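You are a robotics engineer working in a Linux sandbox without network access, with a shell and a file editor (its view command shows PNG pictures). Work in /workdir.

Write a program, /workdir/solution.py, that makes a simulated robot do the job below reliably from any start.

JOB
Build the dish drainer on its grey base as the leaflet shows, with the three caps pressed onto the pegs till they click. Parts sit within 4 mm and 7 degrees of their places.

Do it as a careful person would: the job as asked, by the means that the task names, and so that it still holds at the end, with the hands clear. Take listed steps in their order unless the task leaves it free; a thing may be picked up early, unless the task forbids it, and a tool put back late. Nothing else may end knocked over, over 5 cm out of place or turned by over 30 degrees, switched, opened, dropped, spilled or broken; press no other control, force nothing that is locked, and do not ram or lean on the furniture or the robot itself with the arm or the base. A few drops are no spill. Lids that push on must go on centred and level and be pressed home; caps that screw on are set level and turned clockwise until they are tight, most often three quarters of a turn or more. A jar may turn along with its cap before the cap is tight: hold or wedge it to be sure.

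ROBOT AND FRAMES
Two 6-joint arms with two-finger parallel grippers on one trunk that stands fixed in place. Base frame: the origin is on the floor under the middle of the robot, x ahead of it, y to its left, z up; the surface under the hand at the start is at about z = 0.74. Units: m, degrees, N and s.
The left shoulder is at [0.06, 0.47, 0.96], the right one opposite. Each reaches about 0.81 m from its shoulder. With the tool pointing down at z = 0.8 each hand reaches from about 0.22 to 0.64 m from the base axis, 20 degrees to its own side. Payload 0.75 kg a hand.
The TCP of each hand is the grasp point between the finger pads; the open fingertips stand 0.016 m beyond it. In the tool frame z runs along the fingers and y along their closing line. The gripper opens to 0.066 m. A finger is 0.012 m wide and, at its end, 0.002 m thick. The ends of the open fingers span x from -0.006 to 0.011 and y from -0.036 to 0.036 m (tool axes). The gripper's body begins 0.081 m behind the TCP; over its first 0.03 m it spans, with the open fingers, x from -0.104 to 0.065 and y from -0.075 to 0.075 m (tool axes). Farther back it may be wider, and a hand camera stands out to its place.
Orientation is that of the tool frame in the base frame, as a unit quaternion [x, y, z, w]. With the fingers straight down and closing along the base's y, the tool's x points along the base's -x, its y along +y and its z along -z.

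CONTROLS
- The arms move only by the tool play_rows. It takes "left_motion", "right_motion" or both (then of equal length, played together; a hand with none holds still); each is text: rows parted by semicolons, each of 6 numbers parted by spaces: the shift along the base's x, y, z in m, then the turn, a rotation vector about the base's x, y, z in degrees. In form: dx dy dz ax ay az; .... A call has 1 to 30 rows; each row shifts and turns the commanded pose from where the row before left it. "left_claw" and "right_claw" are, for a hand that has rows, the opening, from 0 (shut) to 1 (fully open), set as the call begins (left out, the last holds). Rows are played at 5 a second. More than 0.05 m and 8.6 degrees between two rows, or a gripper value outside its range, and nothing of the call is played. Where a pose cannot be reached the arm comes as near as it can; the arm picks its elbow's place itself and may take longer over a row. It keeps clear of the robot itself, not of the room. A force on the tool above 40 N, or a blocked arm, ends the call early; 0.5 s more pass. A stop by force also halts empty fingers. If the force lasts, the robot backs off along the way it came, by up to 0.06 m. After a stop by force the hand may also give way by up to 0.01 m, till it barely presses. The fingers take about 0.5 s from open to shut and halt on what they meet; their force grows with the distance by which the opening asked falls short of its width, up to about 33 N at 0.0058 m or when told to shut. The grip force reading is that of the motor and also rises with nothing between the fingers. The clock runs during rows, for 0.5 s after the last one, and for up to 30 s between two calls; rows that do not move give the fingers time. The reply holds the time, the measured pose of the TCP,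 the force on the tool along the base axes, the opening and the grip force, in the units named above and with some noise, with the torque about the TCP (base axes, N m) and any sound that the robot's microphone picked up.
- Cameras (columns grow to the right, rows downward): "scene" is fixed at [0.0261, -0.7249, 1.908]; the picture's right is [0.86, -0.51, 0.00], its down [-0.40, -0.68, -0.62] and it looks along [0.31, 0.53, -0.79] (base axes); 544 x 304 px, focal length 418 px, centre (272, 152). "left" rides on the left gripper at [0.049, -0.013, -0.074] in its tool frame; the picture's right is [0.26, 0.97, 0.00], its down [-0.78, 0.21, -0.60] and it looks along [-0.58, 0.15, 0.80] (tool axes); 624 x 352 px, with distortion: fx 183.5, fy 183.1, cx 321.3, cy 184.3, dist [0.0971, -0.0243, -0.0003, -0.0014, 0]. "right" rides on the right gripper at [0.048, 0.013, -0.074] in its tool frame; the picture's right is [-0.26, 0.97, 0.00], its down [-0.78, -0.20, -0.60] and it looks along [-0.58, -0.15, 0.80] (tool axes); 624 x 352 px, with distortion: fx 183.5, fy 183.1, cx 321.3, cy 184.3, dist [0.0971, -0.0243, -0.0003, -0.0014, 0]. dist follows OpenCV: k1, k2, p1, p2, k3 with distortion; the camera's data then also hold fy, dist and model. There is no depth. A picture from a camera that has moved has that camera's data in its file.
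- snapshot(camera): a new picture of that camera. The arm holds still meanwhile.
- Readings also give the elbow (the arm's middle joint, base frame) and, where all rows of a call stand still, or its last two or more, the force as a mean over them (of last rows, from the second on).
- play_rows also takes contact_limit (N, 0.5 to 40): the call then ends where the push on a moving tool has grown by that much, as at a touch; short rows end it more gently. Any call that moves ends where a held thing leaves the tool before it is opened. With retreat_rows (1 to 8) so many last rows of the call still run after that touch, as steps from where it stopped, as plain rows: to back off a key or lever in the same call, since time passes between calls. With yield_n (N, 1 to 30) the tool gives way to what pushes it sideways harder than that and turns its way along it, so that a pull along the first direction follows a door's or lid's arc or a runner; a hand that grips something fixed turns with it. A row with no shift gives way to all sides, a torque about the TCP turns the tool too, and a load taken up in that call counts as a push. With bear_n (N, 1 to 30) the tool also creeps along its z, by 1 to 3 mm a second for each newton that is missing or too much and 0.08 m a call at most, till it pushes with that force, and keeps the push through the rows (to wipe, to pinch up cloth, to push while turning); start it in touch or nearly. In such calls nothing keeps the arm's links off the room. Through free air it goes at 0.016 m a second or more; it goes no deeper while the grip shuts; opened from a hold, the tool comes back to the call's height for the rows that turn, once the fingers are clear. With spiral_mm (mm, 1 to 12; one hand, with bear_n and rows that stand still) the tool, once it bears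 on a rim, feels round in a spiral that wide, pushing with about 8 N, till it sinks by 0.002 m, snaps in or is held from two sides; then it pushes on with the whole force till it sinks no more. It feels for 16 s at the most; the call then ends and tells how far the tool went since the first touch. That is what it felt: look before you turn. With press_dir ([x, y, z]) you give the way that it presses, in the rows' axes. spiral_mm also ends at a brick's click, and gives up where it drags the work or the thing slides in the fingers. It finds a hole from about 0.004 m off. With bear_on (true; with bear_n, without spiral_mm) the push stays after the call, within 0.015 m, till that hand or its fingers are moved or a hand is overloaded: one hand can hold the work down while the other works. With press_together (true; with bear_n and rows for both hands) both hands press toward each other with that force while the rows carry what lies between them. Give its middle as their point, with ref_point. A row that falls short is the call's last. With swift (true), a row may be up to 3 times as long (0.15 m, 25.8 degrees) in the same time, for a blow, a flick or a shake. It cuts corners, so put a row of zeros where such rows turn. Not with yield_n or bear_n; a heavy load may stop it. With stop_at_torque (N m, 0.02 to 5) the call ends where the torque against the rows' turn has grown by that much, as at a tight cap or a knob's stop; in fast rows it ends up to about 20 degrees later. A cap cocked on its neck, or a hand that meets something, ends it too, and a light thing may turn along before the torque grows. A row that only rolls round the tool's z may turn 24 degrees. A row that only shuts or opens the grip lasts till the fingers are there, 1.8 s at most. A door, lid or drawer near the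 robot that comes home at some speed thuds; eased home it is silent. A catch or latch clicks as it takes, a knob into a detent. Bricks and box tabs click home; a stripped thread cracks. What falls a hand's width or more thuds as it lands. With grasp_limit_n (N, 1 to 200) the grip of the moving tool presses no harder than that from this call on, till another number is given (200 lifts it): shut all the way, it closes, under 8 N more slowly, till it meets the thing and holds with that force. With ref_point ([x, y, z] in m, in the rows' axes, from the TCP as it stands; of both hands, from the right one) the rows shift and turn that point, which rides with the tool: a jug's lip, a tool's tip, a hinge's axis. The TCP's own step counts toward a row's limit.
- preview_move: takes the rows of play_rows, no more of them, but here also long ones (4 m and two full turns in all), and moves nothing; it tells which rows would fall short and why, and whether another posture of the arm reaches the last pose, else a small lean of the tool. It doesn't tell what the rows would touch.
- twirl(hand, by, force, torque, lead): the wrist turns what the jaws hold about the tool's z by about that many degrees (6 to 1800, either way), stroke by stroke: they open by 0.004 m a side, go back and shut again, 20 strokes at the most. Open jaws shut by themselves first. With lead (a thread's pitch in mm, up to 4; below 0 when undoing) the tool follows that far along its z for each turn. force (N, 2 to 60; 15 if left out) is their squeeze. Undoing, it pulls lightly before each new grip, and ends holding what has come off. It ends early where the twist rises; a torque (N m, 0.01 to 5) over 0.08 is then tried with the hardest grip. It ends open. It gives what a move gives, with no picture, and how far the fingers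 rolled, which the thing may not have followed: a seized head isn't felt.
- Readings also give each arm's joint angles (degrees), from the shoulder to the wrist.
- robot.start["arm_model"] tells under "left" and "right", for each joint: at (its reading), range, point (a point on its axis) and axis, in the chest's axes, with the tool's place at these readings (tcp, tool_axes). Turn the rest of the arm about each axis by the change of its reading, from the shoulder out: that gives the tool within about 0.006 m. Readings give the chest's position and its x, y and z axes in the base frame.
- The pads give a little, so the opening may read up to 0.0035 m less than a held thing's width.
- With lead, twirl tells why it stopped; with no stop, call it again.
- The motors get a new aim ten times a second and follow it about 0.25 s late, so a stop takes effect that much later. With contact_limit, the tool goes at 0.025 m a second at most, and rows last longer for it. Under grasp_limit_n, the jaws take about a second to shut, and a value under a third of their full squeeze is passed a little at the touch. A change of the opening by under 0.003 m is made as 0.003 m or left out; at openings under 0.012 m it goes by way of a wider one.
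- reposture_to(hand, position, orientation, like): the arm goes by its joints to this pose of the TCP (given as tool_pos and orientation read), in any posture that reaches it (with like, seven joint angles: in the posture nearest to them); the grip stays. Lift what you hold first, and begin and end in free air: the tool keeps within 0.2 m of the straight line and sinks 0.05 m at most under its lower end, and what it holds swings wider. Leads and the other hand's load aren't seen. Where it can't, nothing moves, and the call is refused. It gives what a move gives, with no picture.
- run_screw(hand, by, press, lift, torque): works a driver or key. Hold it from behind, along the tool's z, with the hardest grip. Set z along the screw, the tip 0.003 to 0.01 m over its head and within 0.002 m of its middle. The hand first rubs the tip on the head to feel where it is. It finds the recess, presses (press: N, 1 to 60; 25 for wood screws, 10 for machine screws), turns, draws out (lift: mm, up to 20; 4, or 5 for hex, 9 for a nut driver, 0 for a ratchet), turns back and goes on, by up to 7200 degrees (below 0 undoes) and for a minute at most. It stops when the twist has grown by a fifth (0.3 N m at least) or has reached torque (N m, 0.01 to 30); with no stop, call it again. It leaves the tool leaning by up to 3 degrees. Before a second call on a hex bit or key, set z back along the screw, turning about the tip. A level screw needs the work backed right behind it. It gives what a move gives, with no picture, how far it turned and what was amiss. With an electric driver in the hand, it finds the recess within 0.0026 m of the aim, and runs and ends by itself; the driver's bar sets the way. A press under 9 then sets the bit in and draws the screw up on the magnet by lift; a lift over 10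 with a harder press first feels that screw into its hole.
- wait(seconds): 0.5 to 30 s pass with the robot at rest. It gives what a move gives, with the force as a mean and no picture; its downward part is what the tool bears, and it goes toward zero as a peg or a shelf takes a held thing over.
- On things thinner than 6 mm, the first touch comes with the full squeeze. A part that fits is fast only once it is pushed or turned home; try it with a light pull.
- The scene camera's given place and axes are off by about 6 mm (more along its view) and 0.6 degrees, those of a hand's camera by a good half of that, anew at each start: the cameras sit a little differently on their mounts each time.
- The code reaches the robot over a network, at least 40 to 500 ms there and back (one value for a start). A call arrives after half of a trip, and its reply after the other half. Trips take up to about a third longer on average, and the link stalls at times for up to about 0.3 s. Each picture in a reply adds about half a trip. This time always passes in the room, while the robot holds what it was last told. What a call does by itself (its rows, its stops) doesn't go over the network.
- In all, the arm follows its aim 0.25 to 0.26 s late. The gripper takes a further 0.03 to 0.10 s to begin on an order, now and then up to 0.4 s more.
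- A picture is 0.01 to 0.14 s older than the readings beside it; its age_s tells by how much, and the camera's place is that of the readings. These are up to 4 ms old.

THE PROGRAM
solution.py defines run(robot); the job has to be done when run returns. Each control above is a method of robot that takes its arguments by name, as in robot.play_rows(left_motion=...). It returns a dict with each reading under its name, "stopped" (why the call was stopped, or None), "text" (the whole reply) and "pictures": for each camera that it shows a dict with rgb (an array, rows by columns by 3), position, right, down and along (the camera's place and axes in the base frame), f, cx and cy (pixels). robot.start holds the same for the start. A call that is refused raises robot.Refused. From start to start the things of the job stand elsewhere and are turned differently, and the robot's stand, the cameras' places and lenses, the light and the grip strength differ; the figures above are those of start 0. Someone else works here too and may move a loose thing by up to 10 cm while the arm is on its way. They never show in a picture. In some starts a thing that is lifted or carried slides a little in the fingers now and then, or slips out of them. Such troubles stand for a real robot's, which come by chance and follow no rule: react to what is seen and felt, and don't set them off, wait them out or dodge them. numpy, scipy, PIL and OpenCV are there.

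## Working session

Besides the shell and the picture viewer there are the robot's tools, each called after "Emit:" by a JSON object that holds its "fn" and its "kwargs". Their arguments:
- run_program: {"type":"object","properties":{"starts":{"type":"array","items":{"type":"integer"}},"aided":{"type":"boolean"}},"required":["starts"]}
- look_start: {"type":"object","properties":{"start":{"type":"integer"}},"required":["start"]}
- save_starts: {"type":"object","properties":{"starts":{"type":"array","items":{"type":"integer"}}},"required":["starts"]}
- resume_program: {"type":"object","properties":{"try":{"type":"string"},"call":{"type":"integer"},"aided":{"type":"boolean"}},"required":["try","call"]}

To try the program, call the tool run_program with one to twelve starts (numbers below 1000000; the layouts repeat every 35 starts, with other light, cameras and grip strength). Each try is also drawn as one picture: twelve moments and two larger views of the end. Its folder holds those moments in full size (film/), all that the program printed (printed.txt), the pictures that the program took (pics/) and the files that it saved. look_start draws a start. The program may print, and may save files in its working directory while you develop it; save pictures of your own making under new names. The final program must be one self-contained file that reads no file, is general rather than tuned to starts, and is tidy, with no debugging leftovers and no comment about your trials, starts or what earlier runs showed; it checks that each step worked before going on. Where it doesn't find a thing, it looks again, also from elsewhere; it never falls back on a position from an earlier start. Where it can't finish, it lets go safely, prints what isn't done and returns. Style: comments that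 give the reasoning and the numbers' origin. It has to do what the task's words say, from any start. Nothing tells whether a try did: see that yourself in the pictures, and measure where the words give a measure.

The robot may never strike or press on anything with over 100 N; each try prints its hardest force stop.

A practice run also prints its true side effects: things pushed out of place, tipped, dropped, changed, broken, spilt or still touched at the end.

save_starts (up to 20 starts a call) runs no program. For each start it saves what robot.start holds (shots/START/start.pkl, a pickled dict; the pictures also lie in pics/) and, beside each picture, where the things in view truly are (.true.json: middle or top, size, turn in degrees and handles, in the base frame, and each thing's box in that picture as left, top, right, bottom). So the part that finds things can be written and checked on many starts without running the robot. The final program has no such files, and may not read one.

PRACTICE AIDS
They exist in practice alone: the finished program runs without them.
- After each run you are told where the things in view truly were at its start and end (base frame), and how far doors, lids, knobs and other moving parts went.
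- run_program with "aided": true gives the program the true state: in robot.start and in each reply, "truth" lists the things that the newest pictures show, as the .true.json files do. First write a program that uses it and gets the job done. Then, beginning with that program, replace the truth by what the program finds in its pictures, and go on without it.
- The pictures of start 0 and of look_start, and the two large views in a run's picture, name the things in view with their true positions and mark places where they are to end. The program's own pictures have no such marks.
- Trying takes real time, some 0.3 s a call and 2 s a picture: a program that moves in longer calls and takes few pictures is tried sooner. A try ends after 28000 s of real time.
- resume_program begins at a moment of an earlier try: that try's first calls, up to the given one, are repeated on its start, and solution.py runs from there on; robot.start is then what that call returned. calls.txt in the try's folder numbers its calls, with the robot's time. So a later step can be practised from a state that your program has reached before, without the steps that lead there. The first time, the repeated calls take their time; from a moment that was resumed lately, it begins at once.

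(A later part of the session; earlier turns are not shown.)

View /workdir/tmp/m.jpg

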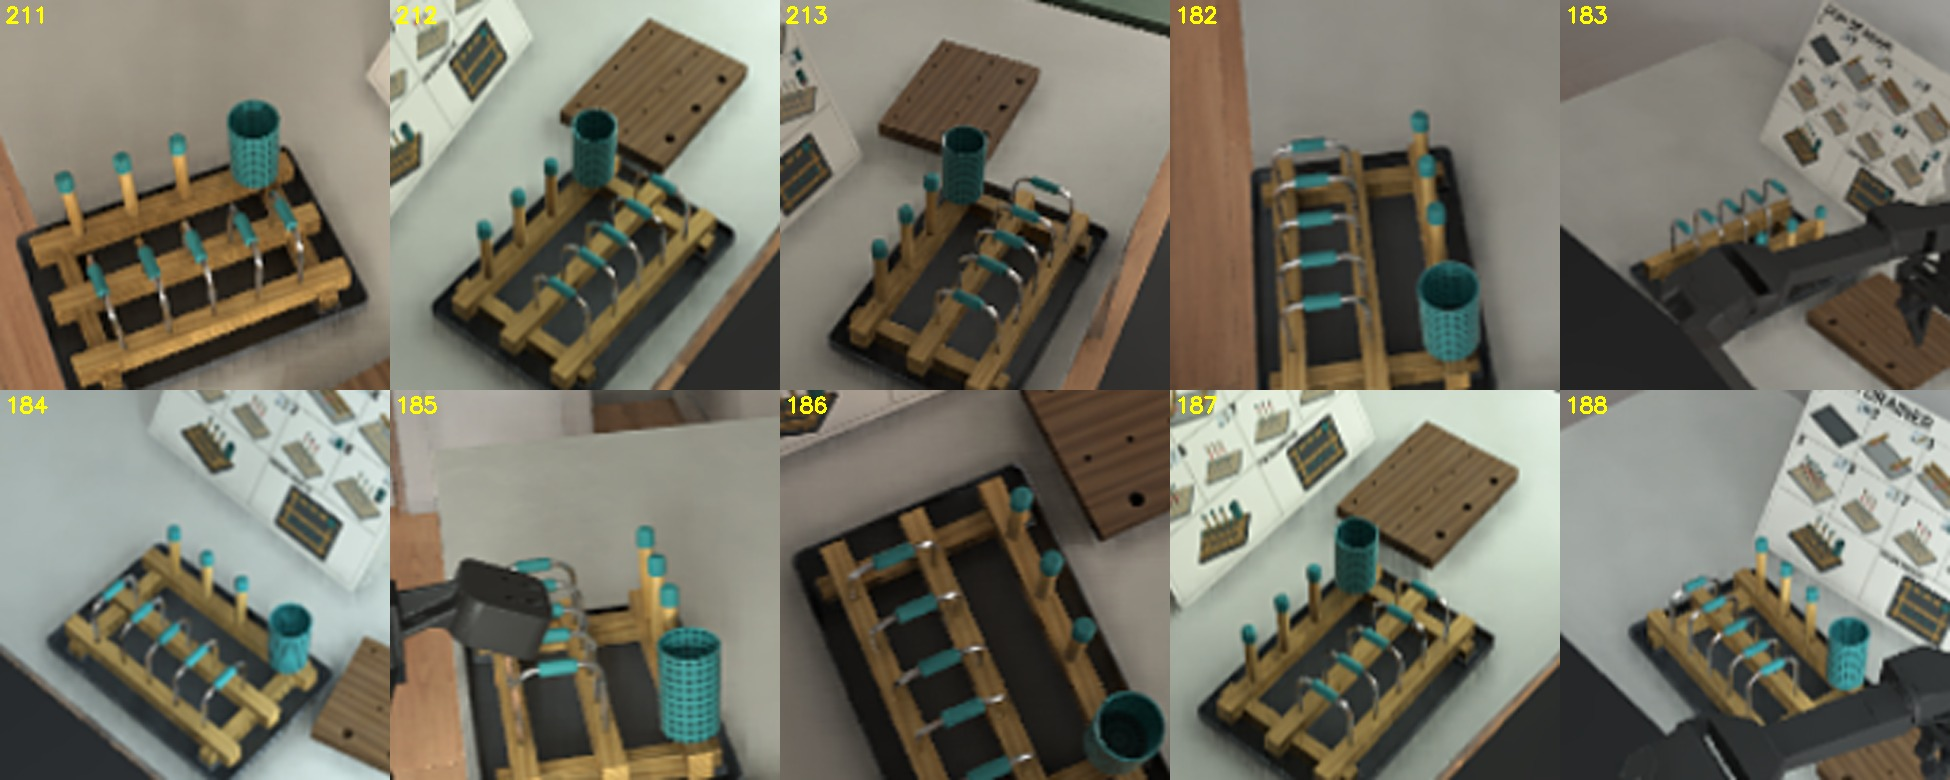

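```bash
cd /workdir; wc -l src/*.py solution.py; cat dev/final.py; grep -n "def relax" -A32 src/g_arm.py; grep -n "def release" -A50 src/k_moves.py
```

```text
    84 src/a_geom.py
   245 src/b_shapes.py
   100 src/c_picture.py
   191 src/d_fit.py
    61 src/e_kin.py
   355 src/f_world.py
   170 src/g_arm.py
   245 src/h_find.py
   257 src/i_plan.py
   304 src/j_scene.py
   295 src/k_moves.py
   704 src/m_job.py
     4 src/z_run.py
  3112 solution.py
  6127 total
import glob,re
src=''.join(open(f).read() for f in sorted(glob.glob('/workdir/src/[a-y]_*.py'))+['/workdir/src/z_run.py'])
src='\n'.join(l for l in src.split('\n') if not l.rstrip().endswith('#dev'))
src=re.sub(r'\n{4,}','\n\n\n',src)
open('/workdir/solution.py','w').write(src); compile(src,'solution.py','exec'); print(len(src.splitlines()),'lines')
158:    def relax(self):
159-        """Takes the command to the middle of the joints' play, where the tool neither pushes on nor creeps back."""
160-        self.side = np.zeros(6)
161-        self.follow([self.q], learn=False)
162-
163-    def grip(self, gap, rows=3):
164-        self.claw = float(np.clip(gap / FULL_GAP, 0, 1))
165-        self.play([], rows)
166-
167-    def look(self):
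168-        picture = self.world.take(self, self.robot.snapshot(camera=self.name)["pictures"][self.name])
169-        picture.n = self.robot.n  #dev
170-        return picture
```

```bash
cd /workdir; cat src/g_arm.py src/k_moves.py
```

```text
# ----------------------------------------------------------------------------
# Driving an arm. Each joint is a spring with dry friction: its command has to
# lead it by the sag under its load, plus a band of play toward where it goes.
# ----------------------------------------------------------------------------
GIVE = np.array([0.2, 0.14, 0.15, 0.4, 0.4, 0.8]) * DEG     # turn of each joint per N m
REACH = 0.586           # shoulder to wrist; the straight arm's 0.606 leaves no room to steer
FULL_GAP = 0.066
STILL = np.array([0.03, 0.04, 0.06, 0.1, 0.08, 0.15]) * DEG    # not worth a move: each is some 0.3 mm at the tool


class Stopped(Exception):
    """A move ended early."""


def weight_torques(hand, q):
    """What the links' weights (0.8, 0.7 and 0.8 kg explain the sag) do to the joints."""
    T, points, axes = forward(hand, q)
    masses = ((1, (points[1] + points[2]) / 2, 0.8), (2, (points[2] + points[4]) / 2, 0.7),
              (3, points[4] + 0.09 * T[:3, 2], 0.8))
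    return np.array([sum(9.81 * m * axes[j] @ np.cross(UP, at - points[j]) for link, at, m in masses if link >= j)
                     for j in range(3)] + [0, 0, 0])


class Arm(Hand):
    def __init__(self, world, name, robot):
        super().__init__(world, name, robot.start)
        self.robot = robot
        self.read(robot.start)
        self.claw, self.wide, self.hold, self.failed = 1.0, np.zeros(6), None, []
        self.lose_command()

    def read(self, reply):
        name, mirror = self.name, -1 if self.name == "left" else 1
        angles = np.delete(reply[name + "_joint angles"], 2) * DEG * (mirror, 1, 1, mirror, 1, mirror)
        read = pose(Rotation.from_quat(reply[name + "_orientation"]).as_matrix(), reply[name + "_tool_pos"])
        self.q, self.gap = refine(name, angles, read), reply[name + "_finger_gap"]
        self.force = np.array(reply[name + "_contact_force"])  #dev
        self.tool.T = self.tool_at(self.q)
        self.heard = " ".join(line for line in reply.get("text", "").splitlines() if line.startswith("heard"))

    def sag_and_play(self, q):
        """The shoulder's friction grows with its load; the bands were measured in small steps to and fro."""
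        load = weight_torques(self.name, q)
        return -GIVE * load, np.array([0.3, 0.11 * abs(load[1]) + 0.03, 0.58, 0.1, 0.1, 0.36]) * DEG + self.wide

    def lose_command(self):
        """At the start and after a stop the command is not known exactly."""
        self.bias, self.side = np.zeros(6), np.zeros(6)
        self.command = forward(self.name, self.q + self.sag_and_play(self.q)[0])[0]

    def play(self, commands, still=0, **options):
        """Takes the command through these poses, in rows that stay under the limits of 0.05 m and 8.6 degrees."""
        rows = []
        for T in commands:
            step = np.r_[T[:3, 3] - self.command[:3, 3], rotvec(T[:3, :3] @ self.command[:3, :3].T) / DEG]
            n = 1 + int(max(np.linalg.norm(step[:3]) / 0.049, np.linalg.norm(step[3:]) / 8.5))
            rows += [step / n] * n
            self.command = T
        rows += [np.zeros(6)] * still
        for i in range(0, len(rows), 30):
            text = ";".join(" ".join("%.6f" % v for v in row) for row in rows[i:i + 30])
            reply = self.robot.play_rows(**{self.name + "_motion": text, self.name + "_claw": self.claw}, **options)
            for arm in self.world.hands.values():
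                arm.read(reply)
            if reply["stopped"] or "out of reach" in reply["text"]:
                self.lose_command()
                if "commanded pose is now the measured one" in reply["text"]:
                    self.command = forward(self.name, self.q)[0]
                raise Stopped(reply["stopped"] or "out of reach")
        return reply

    def follow(self, path, still=0, learn=True, push=np.zeros(6)):
        """Takes the joints through these readings. In free air, what is left of the lead is learnt as bias.
        'push' is a force and a torque that the tool is to exert at the end."""
        before, last, side, commands = self.q, self.q.copy(), self.side.copy(), []
        for i, q in enumerate(path):
            moving = np.abs(q - last) > STILL
            side[moving], last[moving] = np.sign(q - last)[moving], q[moving]
            sag, play = self.sag_and_play(q)
            strain = GIVE * (push @ jacobian(self.name, q)) * (i + 1) / len(path)
            command = last + sag + self.bias + play * side + strain
            commands.append(forward(self.name, np.clip(command, JOINT_LOW, JOINT_HIGH))[0])
        self.play(commands, still)
        self.side = side
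        if learn:
            short = (last - self.q) * (last != before)
            far = np.abs(last - before).max() > 8 * DEG
            self.bias += short * (0.6 if far else np.array([0.4, 0.4, 0.35, 0.25, 0.25, 0.25]))
            self.wide += short * side * (0.03 if far else 0.08)

    def line(self, T, step=0.02, still=0, learn=True):
        """Straight to the true pose T."""
        A = self.tool_at(self.q)
        way, turn = T[:3, 3] - A[:3, 3], rotvec(T[:3, :3] @ A[:3, :3].T)
        n = 1 + int(max(np.linalg.norm(way) / step, np.linalg.norm(turn) / (6 * DEG)))
        self.through([pose(rot(turn * s) @ A[:3, :3], A[:3, 3] + way * s) for s in np.arange(1, n + 1) / n], still, learn)

    def miss(self, T, lever=0.05):
        way = untwist(inv(T) @ self.tool_at(self.q))
        return np.linalg.norm(way[:3]) + lever * np.linalg.norm(way[3:])

    def settle(self, T, within=0.7 * MM, step=0.02):
        """The motors' aims come in steps of about 0.5 mm at the tool, so there is no coming nearer than that."""
        for _ in range(4):
            self.line(T, step)
            if self.miss(T) < within:
                break

    def pull_in(self, T, stretch=0.0):
        """T, leant as far as the wrist cannot bend, and drawn level toward the shoulder as far as it is out of reach."""
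        for _ in range(4):
            w = wrist_of(self.name, self.nominal(T))
            over = np.hypot(*w[:2]) - np.sqrt(max((REACH + stretch) ** 2 - w[2] ** 2, 0.01))
            T = shift(*-unit(w[:2]) * max(over, 0)) @ T
            q = self.angles_for(T)
            if q[4] < JOINT_HIGH[4] - 3 * DEG:
                break
            T = pose(rot(forward(self.name, q)[2][4] * 0.7 * (JOINT_HIGH[4] - 4 * DEG - q[4])) @ T[:3, :3], T[:3, 3])
        return T

    def droop(self, T):
        """How far the tool points below the forearm's line. At zero the wrist flips over."""
        _, _, _, roll, bend, _ = inverse(self.name, self.nominal(T))
        return np.sin(bend) * np.cos(roll)

    def drooped(self, T, least):
        axis = heading(self.angles_for(T)[0] + np.pi / 2)
        for _ in range(5):
            T = pose(rot(0.6 * axis * max(least - self.droop(T), 0)) @ T[:3, :3], T[:3, 3])
        return T

    def across(self, A, B, step=0.035):
        """Poses after A up to B. Lean and turn change apart, so that what is level at both ends stays level.
        The turn goes the way round that the hand's joint allows, and the wrist is kept from going straight."""
        ends = []
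        for T in (A, B):
            R = T[:3, :3] @ pointing()
            turn = np.arctan2(R[1, 0] - R[0, 1], R[0, 0] + R[1, 1])
            q = self.angles_for(T)
            ends.append(np.r_[T[:3, 3], rotvec(rot(-turn * UP) @ R), q[0] - q[5] + wrap(turn - q[0] + q[5])])
        change = ends[1] - ends[0]
        n = 1 + int(max(np.linalg.norm(change[:3]) / step, np.linalg.norm(change[3:]) / (7 * DEG)))
        least = min(0.25, self.droop(A), self.droop(B))
        return [self.pull_in(self.drooped(pose(rot(v[6] * UP) @ rot(v[3:6]) @ pointing(), v[:3]), least))
                for v in np.linspace(*ends, n + 1)[1:]]

    def climb(self, T, z, start=None):
        """Straight up or down over T to the height z, in steps that begin and end short."""
        start = T[2, 3] if start is None else start
        s = np.linspace(0, 1, 3 + int(abs(z - start) / 0.03))[1:]
        self.through([self.pull_in(shift(0, 0, start - T[2, 3] + (z - start) * k) @ T) for k in s * s * (3 - 2 * s)])

    def through(self, poses, still=0, learn=True):
        self.follow(list(itertools.accumulate(poses, lambda q, P: self.angles_for(P, q), initial=self.q))[1:], still, learn)

    def relax(self):
        """Takes the command to the middle of the joints' play, where the tool neither pushes on nor creeps back."""
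        self.side = np.zeros(6)
        self.follow([self.q], learn=False)

    def grip(self, gap, rows=3):
        self.claw = float(np.clip(gap / FULL_GAP, 0, 1))
        self.play([], rows)

    def look(self):
        picture = self.world.take(self, self.robot.snapshot(camera=self.name)["pictures"][self.name])
        picture.n = self.robot.n  #dev
        return picture


# ----------------------------------------------------------------------------
# Choosing the next move
# ----------------------------------------------------------------------------
RELAY = 5.0     # the cost of putting a part down for the other hand or for another grasp
HOPELESS = 300.0


def filling(shape, T):
    """Points all through the box round a part, 15 mm apart at most."""
    axes = [np.linspace(a, b, 2 + int((b - a) / 0.015)) for a, b in zip(np.maximum(shape.low, (-1, -1, 0)), shape.high)]
    return apply(T, list(itertools.product(*axes)))


def distance_to(shape, T, points):
    """How far the points lie outside the box round a part."""
    local = apply(inv(T), points)
    return np.linalg.norm(np.maximum(np.maximum(shape.low - local, local - shape.high), 0), axis=-1)


def free_spots(scene, body, keep_clear=(), lying=None):
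    """Places on the table with room for the fingers, for the part upright or in the pose 'lying'.
    For a bearer also the tray's floor between the pockets."""
    kind, (low, high) = body.handling, scene.table
    long = kind.shape.high[0] > 0.05
    rest, cell, yaws = (np.eye(4), 0.03 if long else 0.02, 6 if long else 1) if lying is None else (lying, 0.06, 12)
    grid = Plane(low, high, cell).xy.reshape(-1, 2)
    taken = [(one.shape, one.world()) for one in scene.bodies + scene.scenery if one is not body and one.parent is None]
    spots = []
    for yaw in np.arange(yaws) * 30 * DEG:
        points = filling(kind.shape, flat(0, 0, yaw, TABLE_Z) @ rest)
        points = points[points[:, 2] < TABLE_Z + 3 * MM] + np.c_[grid, np.zeros(len(grid))][:, None]
        margin = -0.03 if long else 0.012       # a bar's end may stand over the edge
        free = ((points[..., :2] > low + (margin, 0)) & (points[..., :2] < high)).all((1, 2)) & (grid[:, 0] > low[0] + 0.025)
        for shape, T in taken + list(keep_clear):
            free[free] = distance_to(shape, T, points[free]).min(1, initial=1) > 0.02
        spots += [Spot(kind, flat(x, y, yaw, TABLE_Z) @ rest) for x, y in grid[free]]
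    if kind is KINDS["bearer"] and not keep_clear:
        spots += [Spot(kind, flat(x, 0, 90 * DEG, 0.006), scene.tray) for x in np.linspace(-0.07, 0.07, 8)]
    return spots


def bare_place(scene, arm):
    """Where the table is bare for 9 cm all round, or most nearly so, within easy reach and near the hand."""
    low, high = scene.table
    grid = Plane(low, high, 0.02).xy.reshape(-1, 2)
    points = np.c_[grid, np.full(len(grid), TABLE_Z)]
    standing = [body for body in scene.bodies + scene.scenery if body.parent is None]
    to_edges = [*(grid - low).T, high[1] - grid[:, 1]]
    room = np.min([distance_to(body.shape, body.T, points) for body in standing] + to_edges, 0)
    reach, way = (np.linalg.norm(grid - place[:2], axis=1) for place in (SHOULDER[arm.name], arm.tool.place()))
    return points[np.argmax(np.minimum(room, 0.09) - 0.05 * way - 0.5 * np.maximum(np.abs(reach - 0.42) - 0.14, 0))]


def stops(scene, body):
    """Where a part can be left for a while. A cap would stay on a peg for good, and a hoop stands only in holes."""
    holes = [] if body.kind in ("cap", "cup") else [spot for spot in scene.spots(body.kind) if spot.body is None]
    lying = free_spots(scene, body, lying=body.handling.rest) if body.fallen() else []
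    if body.handling.brink is not None:
        return lying
    return holes + ([] if body.kind == "hoop" else free_spots(scene, body)) + lying


def toll(spot):
    """A hole is hard to hit, and a peg that stands on the table falls over easily."""
    return RELAY * (2 if spot.entry else 3 if spot.kind.name == "peg" else 1)


def site_of(scene, body, spot=None, obstacles=None, margin=USUAL):
    """Where the body is, or would be in the spot."""
    return Site(scene.hands.values(), body.handling, body.world() if spot is None else spot.goal(), obstacles,
                spot is not None and spot.entry, margin=margin)


def rough_cost(start, end):
    return (start.cost.min(1) + end.cost.min(1) + start.kind.cost).min()


def best_route(scene, bodies, seat, margin):
    """The cheapest way of one of these parts into the seat, straight or by way of other spots.
    Returns the cost, the part and the legs, each as arm, grasp and spot."""
    best, seats = (HOPELESS, None, []), scene.seats[seat.kind.name]
    ends = {body: [site_of(scene, body, spot, obstacles, margin) for spot in (None, seat)]
            for body in bodies for obstacles in [scene.obstacles(body)]}
    for relayed in (False, True):
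        for body in sorted(bodies, key=lambda body: rough_cost(*ends[body])):
            # A part taken from another seat leaves that to be filled again.
            start, end = ends[body]
            extra, spots = 3 * RELAY * (scene.spot_of(body) in seats), []
            if relayed:
                if extra or best[0] < RELAY + start.best_hold()[0] + end.best_hold()[0]:
                    continue
                spots = [spot for spot in stops(scene, body) if spot is not seat]
            relays = [site_of(scene, body, spot, start.obstacles, margin) for spot in spots]
            cost, legs = best_legs(start, end, relays, [toll(spot) for spot in spots], best[0] - extra - 0.5 * relayed)
            if legs:
                best = (cost + extra, body, [(arm, G, seat if i is None else spots[i]) for arm, G, i in legs])
    return best


def righting(scene, body, margin):
    """The legs that stand a fallen part up, or topple a bar. It may first have to be turned or brought nearer as it lies."""
    kind, obstacles, spots = body.handling, scene.obstacles(body), stops(scene, body)
    lying = [spot for spot in spots if spot.T[2, 2] < 0.9]
    upright = [spot for spot in spots if spot not in lying]
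    goals = upright if kind.brink is None else free_spots(scene, body, lying=kind.brink)
    start, *relays = (site_of(scene, body, spot, obstacles, margin) for spot in [None] + lying)
    ends, least = [(site_of(scene, body, spot, obstacles, margin), spot) for spot in goals], start.best_hold()[0]
    best = (HOPELESS, [])
    for end, goal in sorted(ends, key=lambda one: min(rough_cost(start, one[0]), least + RELAY + one[0].cost.min()))[:150]:
        extra = toll(goal) + 5 * np.linalg.norm(goal.goal()[:3, 3] - body.place())
        cost, legs = best_legs(start, end, relays, [2 * RELAY] * len(relays), best[0] - extra - 0.5)
        if legs:
            best = (cost + extra, [(arm, G, goal if i is None else lying[i]) for arm, G, i in legs])
    log("righting", body.kind, "%.0f" % best[0], len(best[1]), len(goals), len(lying))  #dev
    return best[1]


def next_route(scene, name):
    """The hardest seat comes first, while the hand has most room and the others can serve as relays."""
    seats, parts = scene.seats[name], scene.parts[name]
    loose = [body for body in parts if scene.spot_of(body) not in seats and not body.fallen()]
    if not loose:
        return HOPELESS, None, []
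    starts = [site_of(scene, body) for body in loose]

    def hardness(seat):
        end = site_of(scene, loose[0], seat)
        return min(min(rough_cost(start, end) for start in starts), 50) + end.cost.min()

    order = sorted(seats, key=hardness, reverse=True)
    for margin, (i, seat) in itertools.product((USUAL, LENIENT), enumerate(order)):
        if seat.body is None:
            easier = [other.body for other in order[i + 1:] if other.body is not None and name != "cap"]
            cost, body, legs = best_route(scene, loose + easier, seat, margin)
            if legs:
                return cost + 8 * RELAY * (margin == LENIENT), body, legs
    return HOPELESS, None, []


def build_cost(scene, starts, T):
    """Roughly what the whole job costs with the tray at T, if nothing is in the hands' way."""
    total = 0.0
    for name, seats in STEPS:
        kind = KINDS[name]
        ends = [Site(scene.hands.values(), kind, T @ seat, seated=True) for seat in seats]
        direct = np.array([[rough_cost(start, end) for end in ends] for start in starts[name]])
        alone = [np.array([(site.cost.min(1) + kind.cost).min() for site in sites]) for sites in (starts[name], ends)]
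        relayed = alone[0][:, None] + alone[1] + RELAY * (3.5 if name in HOLDER_SLOTS else 1.8)
        cost = np.minimum(np.minimum(direct, relayed), HOPELESS)
        total += cost[linear_sum_assignment(cost)].sum()
    return total


def swept(scene, way):
    """The tray's poses along a straight way."""
    shares = np.linspace(0, 1, 2 + int(np.linalg.norm(way) / 0.02))[1:]
    return [(scene.tray.shape, shift(*way * s) @ scene.tray.T) for s in shares]


def in_the_way(scene, way):
    """The things that the tray would come within 12 mm of, unless it is that near them already and stays so."""
    things = []
    for body in scene.bodies:
        if body.parent is None and body is not scene.tray and np.linalg.norm(body.place() - scene.tray.place()) < 0.5:
            points = filling(body.shape, body.T)
            now = distance_to(scene.tray.shape, scene.tray.T, points).min()
            if min(distance_to(shape, T, points).min() for shape, T in swept(scene, way)) < min(now - 0.001, 0.012):
                things.append(body)
    return things


def obstacles_later(scene, body, way):
    """The things on the table, and the drainer as it will stand when this body's turn comes."""
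    T, before = shift(*way) @ scene.tray.T, list(scene.seats)[:list(scene.seats).index(body.kind)]
    return Obstacles([(scene.tray.shape, T)] + [(SHAPES[name], T @ seat.T) for name in before for seat in scene.seats[name]]
                     + [(one.shape, one.world()) for one in scene.bodies + scene.scenery
                        if one not in (body, scene.tray) and one.kind not in before])


def to_put_aside(scene, way):
    """What is in the tray's way, and what the drainer would hem in."""
    things = in_the_way(scene, way)
    for body in scene.parts["cap"] + scene.parts["cup"]:
        if body not in things and body.parent is None and np.linalg.norm(body.place() - scene.tray.place() - way) < 0.3:
            now, later = (site_of(scene, body, None, obstacles).best_hold()[0]
                          for obstacles in (scene.obstacles(body), obstacles_later(scene, body, way)))
            if later > now + RELAY:
                things.append(body)
    return things


def best_aside(scene, body, way):
    """The cost and the leg that takes the body out of the tray's way, to where it can be taken up again."""
    kind, later = KINDS[body.kind], obstacles_later(scene, body, way)
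    start = site_of(scene, body, None, scene.obstacles(body))
    ends = [Site(start.arms, kind, shift(*way) @ scene.tray.T @ seat.T, later, True) for seat in scene.seats[body.kind]]
    spots, both = free_spots(scene, body, swept(scene, way)), Obstacles(start.obstacles.bodies + later.bodies)
    relays = [site_of(scene, body, spot, both) for spot in spots]
    easiest = min(ends, key=lambda end: end.cost.min())
    cost, legs = best_legs(start, easiest, relays, [RELAY] * len(spots), HOPELESS, 2) if spots else (0, [])
    return (cost, (*legs[0][:2], spots[legs[0][2]])) if legs else (HOPELESS, None)


def best_tow(scene, way):
    """The tray follows straight if its rim is pulled where the way from its middle crosses it, but for
    the corners and the pockets. Returns cost, arm and grasp."""
    tray, half = scene.tray, scene.tray.shape.high[:2] - 0.0015
    ahead = way[:2] @ tray.T[:2, :2]
    point = ahead / np.abs(ahead / half).max()
    on_end = abs(point[0]) / half[0] > abs(point[1]) / half[1]
    point[int(on_end)] = np.clip(point[int(on_end)], -0.08, 0.08)
    grasps = np.array([pose(pointing(90 * on_end + yaw, tilt), (*point, 0.027))
                       for yaw in (0, 180) for tilt in (0, 10, 20, 30, 38)])
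    obstacles, best = scene.obstacles(tray), (HOPELESS, None, None)
    for arm in scene.hands.values():
        for G, cost in zip(grasps, sum(strain(arm, T @ grasps) for T in (tray.T, shift(*way) @ tray.T)) / 2):
            poses = [shift(*way * s) @ tray.T @ G for s in (0, 0.33, 0.67, 1)]
            poses += [backed_off(arm, poses[i], 0.05) for i in (0, 3)]
            if cost < best[0] and obstacles.clearance(poses, 0.02) > 0.004:
                best = (cost, arm, G)
    return best


def rehearse(scene, way, turn, limit):
    """Goes through the whole job in thought and returns its cost."""
    with scene.imagined():
        total = 0.0
        if turn:
            scene.turn_round(scene.tray)
        for body in to_put_aside(scene, way):
            cost, leg = best_aside(scene, body, way)
            if leg is None:
                return np.inf
            total += cost / 2
            scene.imagine(body, leg[2])
        if way.any():
            total += best_tow(scene, way)[0]
            scene.tray.T = shift(*way) @ scene.tray.T
        while total < limit and (to_do := scene.unfilled()):
            cost, body, legs = next_route(scene, to_do[0])
            log("  think", to_do[0], "%.0f" % cost, *[leg[0].name[0] for leg in legs])  #dev
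            if not legs:
                return total + HOPELESS * len(to_do)
            total += cost
            scene.imagine(body, legs[-1][2])
        return total


def plan_tray(scene):
    """Both arms are short for this table. Returns how far the tray is best pulled, and whether the drainer
    is best built in it turned round: the tray's ends are alike, but the leaflet has the peg rail at the back."""
    tray = scene.tray
    starts = {name: [site_of(scene, body) for body in scene.parts[name]] for name in KINDS}
    front = filling(tray.shape, tray.T)[:, 0].min()
    room, options = front - scene.edge, []
    pulls = np.unique(np.r_[np.linspace(0, max(room, 0), 5), np.maximum(room + np.array([0.02, 0.038, 0.055]), 0)])
    for dx, dy in itertools.product(pulls, np.linspace(-0.1, 0.1, 9)):
        way = np.array([-dx, dy, 0])
        things = in_the_way(scene, way)
        for turn in (0, np.pi)[:1 if scene.riders(tray) else 2]:
            T = shift(*way) @ tray.T @ flat(0, 0, turn)
            # The tray may stand over the table's edge as far as nothing that is pushed home tips it.
            # The robot's stand begins at x = 0.17.
            steady = T[0, 3] > scene.edge + 0.07 and all((T @ seat)[0, 3] > scene.edge + (0.015 if name == "cap" else -0.015)
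                                                         for name, seats in STEPS for seat in seats)
            if scene.holder not in things and (not way.any() or steady and front - dx > 0.18):
                effort = 4 * way.any() + 30 * np.linalg.norm(way) + 700 * max(dx - room, 0) + 80 * (T[0, 1] < -0.5)
                options.append((effort + 2 * RELAY * len(things) + build_cost(scene, starts, T), effort, way, turn))
    best = (np.inf, np.zeros(3), 0)
    for tried, (least, effort, way, turn) in enumerate(sorted(options, key=lambda option: option[0])):
        if least > best[0] - RELAY or tried > (5 if best[0] < HOPELESS else 15):
            break
        cost = effort + rehearse(scene, way, turn, best[0] - effort)
        log(" rehearsed %.0f %.0f" % (least, cost), way.round(3), turn)  #dev
        best = min(best, (cost, way, turn), key=lambda option: option[0])
    log("tray plan %.0f" % best[0], best[1].round(3), best[2], "room %.3f" % room)  #dev
    return best[1:]


def best_stop(scene, arm, body):
    """Where a part that is still held after some trouble goes best: into a seat, else somewhere to be taken anew."""
    seats = [seat for seat in scene.seats[body.kind] if seat.body is None and seat in scene.spots(body.kind)]
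    obstacles, best, options = scene.obstacles(body), (np.inf, None), []
    spots = seats + [spot for spot in stops(scene, body) if spot not in seats]
    for spot, margin in itertools.product(spots, (USUAL, LENIENT)):
        site = Site([arm], spot.kind, spot.goal(), obstacles, spot.entry, inv(body.T)[None], margin)
        site.cost += ((spot not in seats) * toll(spot) + 8 * RELAY * (margin == LENIENT)
                      + 5 * np.linalg.norm(spot.goal()[:3, 3] - body.place()))
        options.append((site, spot))
    for site, spot in sorted(options, key=lambda option: option[0].cost.min()):
        if site.cost.min() < best[0]:
            best = min(best, (site.best_hold()[0], spot), key=lambda option: option[0])
    return best[1]
```

```bash
cd /workdir; sed -n 1,360p src/m_job.py
```

```text
# ----------------------------------------------------------------------------
# The job
# ----------------------------------------------------------------------------
# A hand's views of its half of the table: ahead of the tray and to the hand's side (m), and the hand's heading.
SWEEP = ((0, 0, -80), (0, 0.05, -25), (-0.15, 0.14, -10), (0, 0.29, -80), (0, 0.52, -70), (0.03, 0.38, 0))
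SLID = 4 * MM       # a held part that seems to have moved by more than this is past what one picture puts right


class Trouble(Exception):
    """A step did not work; the job goes on from what is known now."""


class Failed(Trouble):
    """A step did not work, and the hold may be to blame."""


class GiveUp(Exception):
    """There is nothing left to try."""


def absent(shown, fitting, pixels, coloured):
    """Whether a thing's edges and its colour together say that it is not there."""
    return (shown > 6 and fitting < 0.35 and coloured < 0.7 or shown > 20 and fitting < 0.2
            or pixels > 150 and coloured < 0.35 and (shown < 6 or fitting < 0.6))


def surely_absent(shown, fitting, pixels, coloured):
    """The same, but proof against glare and against a thing of which only a sliver shows."""
    return shown > 25 and fitting < 0.2 or pixels > 1500 and coloured < 0.3 and fitting < 0.6


def between_fingers(arm, body):
    """The pads give by up to 3.5 mm."""
    return -0.0055 < arm.gap - body.handling.width < 0.004


def slip(body, T):
    """How far the held part's feet are aside from where its earlier pose T in the hand had them."""
    feet = KINDS[body.kind].feet
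    return np.linalg.norm((apply(inv(T) @ body.T, feet) - feet)[:, :2], axis=1).max()


class Job:
    def __init__(self, robot):
        self.scene = Scene()
        self.arms = self.scene.hands = {name: Arm(self.scene, name, robot) for name in HANDS}
        self.load = dict.fromkeys(self.arms.values())
        self.sweeps, self.tray_set, self.gripped = 0, False, np.eye(4)

    # ---- getting about ----
    def travel(self, arm, T, margin=0.022):
        for other in self.arms.values():
            if other is not arm:
                self.park(other)
        self.fly(arm, T, margin)

    def fly(self, arm, T, margin=0.022):
        """Up, across at the lowest height that clears everything, and down."""
        A, body = arm.tool_at(arm.q), self.load[arm]
        obstacles = self.scene.obstacles(body)
        hull = None if body is None else load_hull(body.shape, body.T)
        gap = arm.claw * FULL_GAP if body is None else arm.gap
        # Tall things that are lost are most likely still standing near by.
        lowest = max(min(A[2, 3], T[2, 3]), 0.9 if self.scene.missing() else 0)
        for z in np.arange(lowest, max(lowest + 0.001, 1.09), 0.015):
            top = [arm.pull_in(shift(0, 0, max(z - P[2, 3], 0)) @ P) for P in (A, T)]
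            path = arm.across(*top)
            if obstacles.clearance(top[:1] + path, gap, hull) > margin:
                break
        if z > A[2, 3] + 0.002:
            arm.climb(A, z)
        arm.through(path)
        if z > T[2, 3] + 0.002:
            arm.climb(T, T[2, 3], z)

    def park(self, arm):
        T = pose(pointing(), SHOULDER[arm.name] * (1, 1.1, 1) + (0.2, 0, 0.07))
        if arm.miss(T) > 0.05:
            self.fly(arm, T, 0.04)

    def view(self, arm, target, yaw, distance=0.36):
        """Takes a picture with the target 8 degrees ahead of the fingers' line, the middle of what they leave free."""
        target = np.array([target[0], target[1], TABLE_Z])
        outward = unit((target - SHOULDER[arm.name]) * (1, 1, 0))
        for lean in sorted(range(-24, 41, 4), key=lambda lean: abs(lean - 1)):
            R = rot(np.cross(outward, UP) * lean * DEG) @ pointing(yaw)
            T = pose(R, target - R @ (arm.camera.T[:3, 3] + distance * unit(np.array([-0.15, 0, 1]))))
            if np.isfinite(strain(arm, T)):
                break
        else:
            T = arm.pull_in(pose(rot(np.cross(outward, UP) * 25 * DEG) @ pointing(yaw), target - 0.12 * outward + 0.27 * UP))
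        body = self.load[arm]
        hull = None if body is None else load_hull(body.shape, body.T)
        obstacles = self.scene.obstacles(body)
        for _ in range(8):
            if obstacles.clearance([T], arm.gap, hull) > 0.03:
                break
            T = arm.pull_in(shift(0, 0, 0.015) @ T)
        self.travel(arm, T, 0.03)
        return arm.look()

    # ---- seeing ----
    def sweep(self):
        """Sideways views each cover a strip across the table, forward ones a strip along it.
        Each further sweep looks from other places."""
        scene, pictures = self.scene, []
        middle = scene.tray.T[:2, 3] if scene.tray.T[0, 3] else np.array([0.47, 0.05])
        off = 0.06 * np.sqrt(self.sweeps) * heading(2.4 * self.sweeps + 0.8)[:2]
        self.sweeps += 1
        for arm, side in zip(self.arms.values(), (1, -1)):
            if self.load[arm] is None and any(self.load.values()):
                continue
            for ahead, aside, yaw in SWEEP:
                pictures.append(self.view(arm, middle + off + (ahead, side * aside), side * yaw))
                if len(pictures) == 1 and scene.tray not in scene.bodies:
                    score, T = find(scene, pictures, "tray", AREA, allowed=BETWEEN_ARMS, count=1)[0]
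                    middle = T[:2, 3] if score > 0.6 else middle
        return pictures

    def survey(self):
        """Finds the parts and the arms' errors together."""
        scene, pictures = self.scene, []
        for arm in self.arms.values():
            self.park(arm)
        fresh = scene.save()
        for _ in range(3):
            pictures = pictures[-12:] + self.sweep()
            scene.restore(fresh)
            for arm in self.arms.values():
                scene.fit_mount(arm, [picture for picture in pictures if picture.hand is arm])
            for picture in pictures:
                scene.pose_hands(picture)
                scene.prepare(picture)
            before = scene.save()
            align(scene, pictures, Plane((0.15, -0.7), (0.8, 0.8), 0.007))
            scene.find_parts(pictures, None)
            scene.refit(pictures, before, scene.prior)
            if not scene.missing():
                scene.bound_table(pictures)
                for cap in scene.parts["cap"]:
                    if cap.quality < SURE:
                        scene.lose(cap)
                return
        raise GiveUp("not found: " + ", ".join(body.kind for body in scene.missing()))

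    def take_in(self, picture):
        """Fits what is near, but for things that are not where they were. Returns what shows of each."""
        scene = self.scene
        scene.pose_hands(picture)
        eye = picture.hand.camera.place()
        near = [one for one in scene.bodies
                if np.linalg.norm(one.place() - eye) < eye[2] - TABLE_Z + 0.17 + 0.7 * one.shape.high.max()]
        saved = scene.save()
        fits = scene.fit([picture], near, scan=True)
        for carrier in (scene.tray, scene.holder):
            # One that was pushed takes all along that is in it.
            group = [one for one in near if carrier in one.chain()]
            shown, fitting = np.array([(0, 0)] + [fits[one] for one in group]).T
            if shown.sum() > 30 and shown @ fitting < 0.55 * shown.sum():
                usual = scene.save()
                scene.restore(saved)
                scene.loosen(carrier, level(8, 3))
                loose, wide = scene.save(), scene.fit([picture], near, scan=True)
                log("   CARRIER", carrier.kind, "%.0f of %.0f -> %.0f" % (shown @ fitting, shown.sum(), sum(np.prod(wide[one]) for one in group)), (untwist(inv(usual[0][carrier][0]) @ carrier.T) * U).round(1))  #dev
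                if sum(np.prod(wide[one]) for one in group) > max(shown @ fitting + 0.25 * shown.sum(), 0.6 * shown.sum()):
                    saved, fits = loose, wide
                else:
                    scene.restore(usual)
        colours = scene.support(picture)
        odd = [one for one in near if absent(*fits[one], *colours[one])]
        note_view(self, picture.hand, picture, saved, fits, colours, odd, [picture.about] if hasattr(picture, "about") else [])  #dev
        if odd:
            scene.restore(saved)
            fits.update(scene.fit([picture], [one for one in near if one not in odd], scan=True))
        for one in near:
            if colours[one][0] > 150:
                one.doubts = (one.doubts + 1) * (one in odd)
        for one in near:
            if one not in odd and np.prod(fits[one]) > 15:
                for carrier in scene.under(one):
                    carrier.doubts = 0
        return {one: (*fits.get(one, (0, 0)), *colours[one]) for one in scene.bodies}

    def see(self, arm, body, *needed):
        """Takes a picture. The body is also tried farther from where it was: it may have slid in the fingers.
        It and the other needed things have to be there. Returns the picture."""
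        scene, picture = self.scene, arm.look()
        picture.about = body  #dev
        seen, held = self.take_in(picture), body is self.load[arm]
        for measure in (6, 18, 30) if held else (1,):
            saved, before = scene.save(), body.world()
            if held:
                self.slacken(body, measure)
            else:
                scene.loosen(body, level(8, 5) if abs(before[2, 3] - TABLE_Z) < 0.002 else sigma(3, 3, 4, 4, 4, 3))
            wide = scene.fit([picture], [body], scan=True)[body]
            if np.prod(wide) > 1.05 * np.prod(seen[body][:2]) + 3:
                log("   WIDE", np.round(wide, 2), (untwist(inv(saved[0][body][0]) @ body.T) * U).round(1))  #dev
                # So large a shift may be larger still, along a bar, or the fit may have taken the neighbour.
                moved = not held and np.linalg.norm(body.place() - before[:3, 3]) > 0.007
                seen[body] = (99, 0, 999, 0) if moved else (*wide, *scene.support(picture)[body])
            else:
                scene.restore(saved)
            if not absent(*seen[body]) and (seen[body][0] < 15 or seen[body][1] > 0.55):
                break
        for one in (*needed, body):
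            if absent(*seen[one]) if one is body else surely_absent(*seen[one]) and one.doubts:
                if one is not self.load[arm]:
                    scene.lose(one)
                raise Trouble("the %s is not where it was" % one.kind)
        body.doubts = 0
        return picture

    def search(self):
        """Looks for what is missing: from close by where it was or seems to be, else over the whole table."""
        scene, visited, sweeps = self.scene, [], self.sweeps
        for body in scene.bodies:
            if body.doubts > 2 and body in scene.bodies and body not in self.load.values():
                scene.lose(body)
        while lost := [body for body in scene.missing() if body.parent is None]:
            places = [body.place() for body in lost
                      if all(np.linalg.norm((body.place() - place)[:2]) > 0.04 for place in visited)]
            close = bool(places) and len(visited) < 3 * (1 + self.sweeps - sweeps)
            if not close and self.sweeps > sweeps + 2:
                raise GiveUp("not found: " + ", ".join(body.kind for body in lost))
            log("SEARCH", "close" if close else "wide", *[(body.kind, body.place().round(3)) for body in lost])  #dev
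            visited += places[:close]
            pictures = self.look_round(places[0]) if close else self.sweep()
            for picture in pictures:
                self.take_in(picture)
            checkpoint(self, "search")  #dev
            for body in scene.find_parts(pictures, places[:close]):
                scene.settle(body)
                log("  found", body.kind, body.place().round(3), scene.spot_of(body) is not None, "up %.2f" % body.world()[2, 2])  #dev

    def look_round(self, place, distance=0.29):
        """Four views from different sides, by the nearer hand or by the one that is at work."""
        arm = min(self.load, key=lambda arm: np.linalg.norm(place - SHOULDER[arm.name]) - (self.load[arm] is not None))
        azimuth = np.arctan2(*(place - SHOULDER[arm.name])[1::-1])
        return [self.view(arm, place + 0.05 * heading(azimuth + (aside * DEG)), azimuth / DEG + yaw, distance)
                for aside, yaw in ((180, 0), (-90, 55), (0, 0), (90, -55))]

    # ---- handling ----
    def opening(self, arm, body, hold):
        """As wide as the neighbours allow, up to 12 mm a side."""
        obstacles, width = self.scene.obstacles(body), body.handling.width
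        poses = [backed_off(arm, hold, way) for way in (0, 0.012, 0.025, 0.05)]
        gaps = np.minimum(width + np.array([0.024, 0.018, 0.013, 0.008]), FULL_GAP)
        return max(gaps, key=lambda gap: min(obstacles.clearance(poses, gap), (gap - width) / 2))

    def approach(self, arm, body, G):
        for way in (0.06, 0.022, 0.0):
            arm.hold = body.world() @ G
            if np.isinf(strain(arm, arm.hold, lenient=True)):
                raise Trouble("the %s is out of reach" % body.kind)
            T = backed_off(arm, body.world() @ G, way)
            if way > 0.05:
                self.travel(arm, T)
            else:
                arm.settle(T, 1.5 * MM)
            self.see(arm, body, *body.chain()[1:])
        if arm.miss(body.world() @ G) > 1.0 * MM:
            arm.settle(body.world() @ G, 1.0 * MM)
        if arm.miss(body.world() @ G) > 7 * MM:
            raise Failed("the hand does not get to the " + body.kind)

    def pick(self, arm, body, G):
        scene = self.scene
        log("PICK", arm.name, body.kind, body.place().round(3), describe(arm, body.world() @ G))  #dev
        arm.claw = self.opening(arm, body, body.world() @ G) / FULL_GAP
        self.approach(arm, body, G)
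        claw = arm.claw
        arm.grip(0)
        log("  shut", arm.gap, (untwist(inv(arm.tool.T) @ body.world() @ G) * U).round(1))  #dev
        if not between_fingers(arm, body):
            arm.grip(claw * FULL_GAP)
            scene.lose(body)
            raise Failed("the %s is not between the fingers" % body.kind)
        # The pads centre the part and square it up, but for a hoop's roll about its sleeve.
        T = twist(untwist(inv(arm.tool.T) @ body.world() @ G) * (1, 0, 1, body.kind == "hoop", 1, 0)) @ inv(G)
        if body.shape.boxes and not body.fallen():
            turn = rot(np.cross(T[:3, 1], (0, np.sign(T[1, 1]), 0)))
            T = pose(turn @ T[:3, :3], T[:3, 3] * (1, 0, 1))
        scene.vacate(body)
        scene.put(body, T, sigma(0.5, 0.25, 0.5, 0.35, 0.3, 0.35), arm.tool, inv(T))
        self.slacken(body)
        self.load[arm], self.gripped = body, T
        self.disturb(arm)
        A = arm.tool.T
        arm.through([shift(0, 0, up) @ A for up in np.linspace(0.004, 0.028, 7)])
        self.see_held(arm)
        if slip(body, self.gripped) > SLID:
            self.examine(arm, body)

    def see_held(self, arm, *needed):
        if not between_fingers(arm, self.load[arm]):
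            raise Trouble("the %s has slipped out" % self.load[arm].kind)
        return self.see(arm, self.load[arm], *needed)

    def disturb(self, arm):
        """Whatever stands near the fingers may have been nudged."""
        for body in self.scene.bodies:
            if body.parent is None and distance_to(body.shape, body.T, arm.tool.place()) < 0.04:
                self.scene.loosen(body, sigma(0.4, 0.4, 0, 0, 0, 0.15))

    def slacken(self, body, measure=1.0):
        """A held part may have turned or slid between the pads."""
        roll = 1.0 if body.kind in ("hoop", "cap") else 0.2
        pitch = 0.6 if body.kind in ("hoop", "peg") and measure <= 1 else 1.5     # these hang from their grip
        self.scene.loosen(body, sigma(0.5, 0.15, 0.5, roll, pitch, 0.2) * measure, axes=inv(body.T))

    def examine(self, arm, body):
        """A part that has slid far fits a cluttered picture in many wrong ways; before the bare table its ends show.
        One that is not made out even there is put down, to be found as it lies."""
        picture = self.view_bare_table(arm)
        self.take_in(picture)
        if self.seek_in_hand(picture, body) < 1:
            self.let_go(arm)
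            raise Trouble("the %s has turned too far in the fingers" % body.kind)

    def view_bare_table(self, arm):
        place = bare_place(self.scene, arm)
        return self.view(arm, place, np.arctan2(*(place - SHOULDER[arm.name])[1::-1]) / DEG, 0.21)

    def seek_in_hand(self, picture, body):
        """Begins the fit from all along the ways that the part may have gone, coarsely first and then finely. Between
        flat pads any part turns about their closing line; a bar also slides lengthwise, and a hoop rolls (mm, degrees).
        Returns by how many edge points the best pose is borne out."""
        scene, bar = self.scene, bool(body.shape.boxes)
        was = body.T  #dev
        slides = range(-24, 25, 6) if bar else [0]
        rolls = (-6, 0, 6) if body.kind == "hoop" else [0]
        coarse = np.array(list(itertools.product(slides, rolls, (-7, 0, 7) if bar else range(-21, 22, 3))))
        spread = sigma(2, 0.3, 2, 2.5 if body.kind in ("hoop", "cap") else 0.5, 3 if bar else 1.2, 0.35)
        body.T = self.gripped
        for starts, measure in ((coarse, 1), (0.4 * coarse[np.abs(coarse).max(1) < 10], 0.6)):
            saved, results = scene.save(), []
            for slide, roll, turn in starts:
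                scene.restore(saved)
                along = unit(body.T[:3, 0] * (1, 0, 1)) if slide or roll else np.zeros(3)
                body.T = pose(rot((0, turn * DEG, 0)) @ rot(roll * DEG * along), slide * MM * along) @ body.T
                scene.loosen(body, spread * measure, 0.0, inv(body.T))
                scene.fit([picture], [body], scan=True)
                # Of poses that look alike the nearest is the likeliest: 25 mm weigh as much as one edge point.
                results.append((scene.agreement(picture, body) - slip(body, self.gripped) / (25 * MM), scene.save()))
            agreement, best = max(results, key=lambda result: result[0])
            scene.restore(best)
        log("  EXAMINE", body.kind, "%.1f" % max(r[0] for r in results), (untwist(body.T @ inv(self.gripped)) * U).round(1), "was", (untwist(was @ inv(self.gripped)) * U).round(1))  #dev
        self.gripped = body.T
        self.slacken(body)
        return agreement

    def show(self, arm, body, picture, hover):
        """Steel mirrors wood, and pine is lost before pine: holds the part before a plain ground near by."""
        scene, feet = self.scene, KINDS[body.kind].feet
        if scene.doubt(body, feet) < 0.5 * MM:
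            return False
        obstacles, hull = scene.obstacles(body), load_hull(body.shape, body.T)
```

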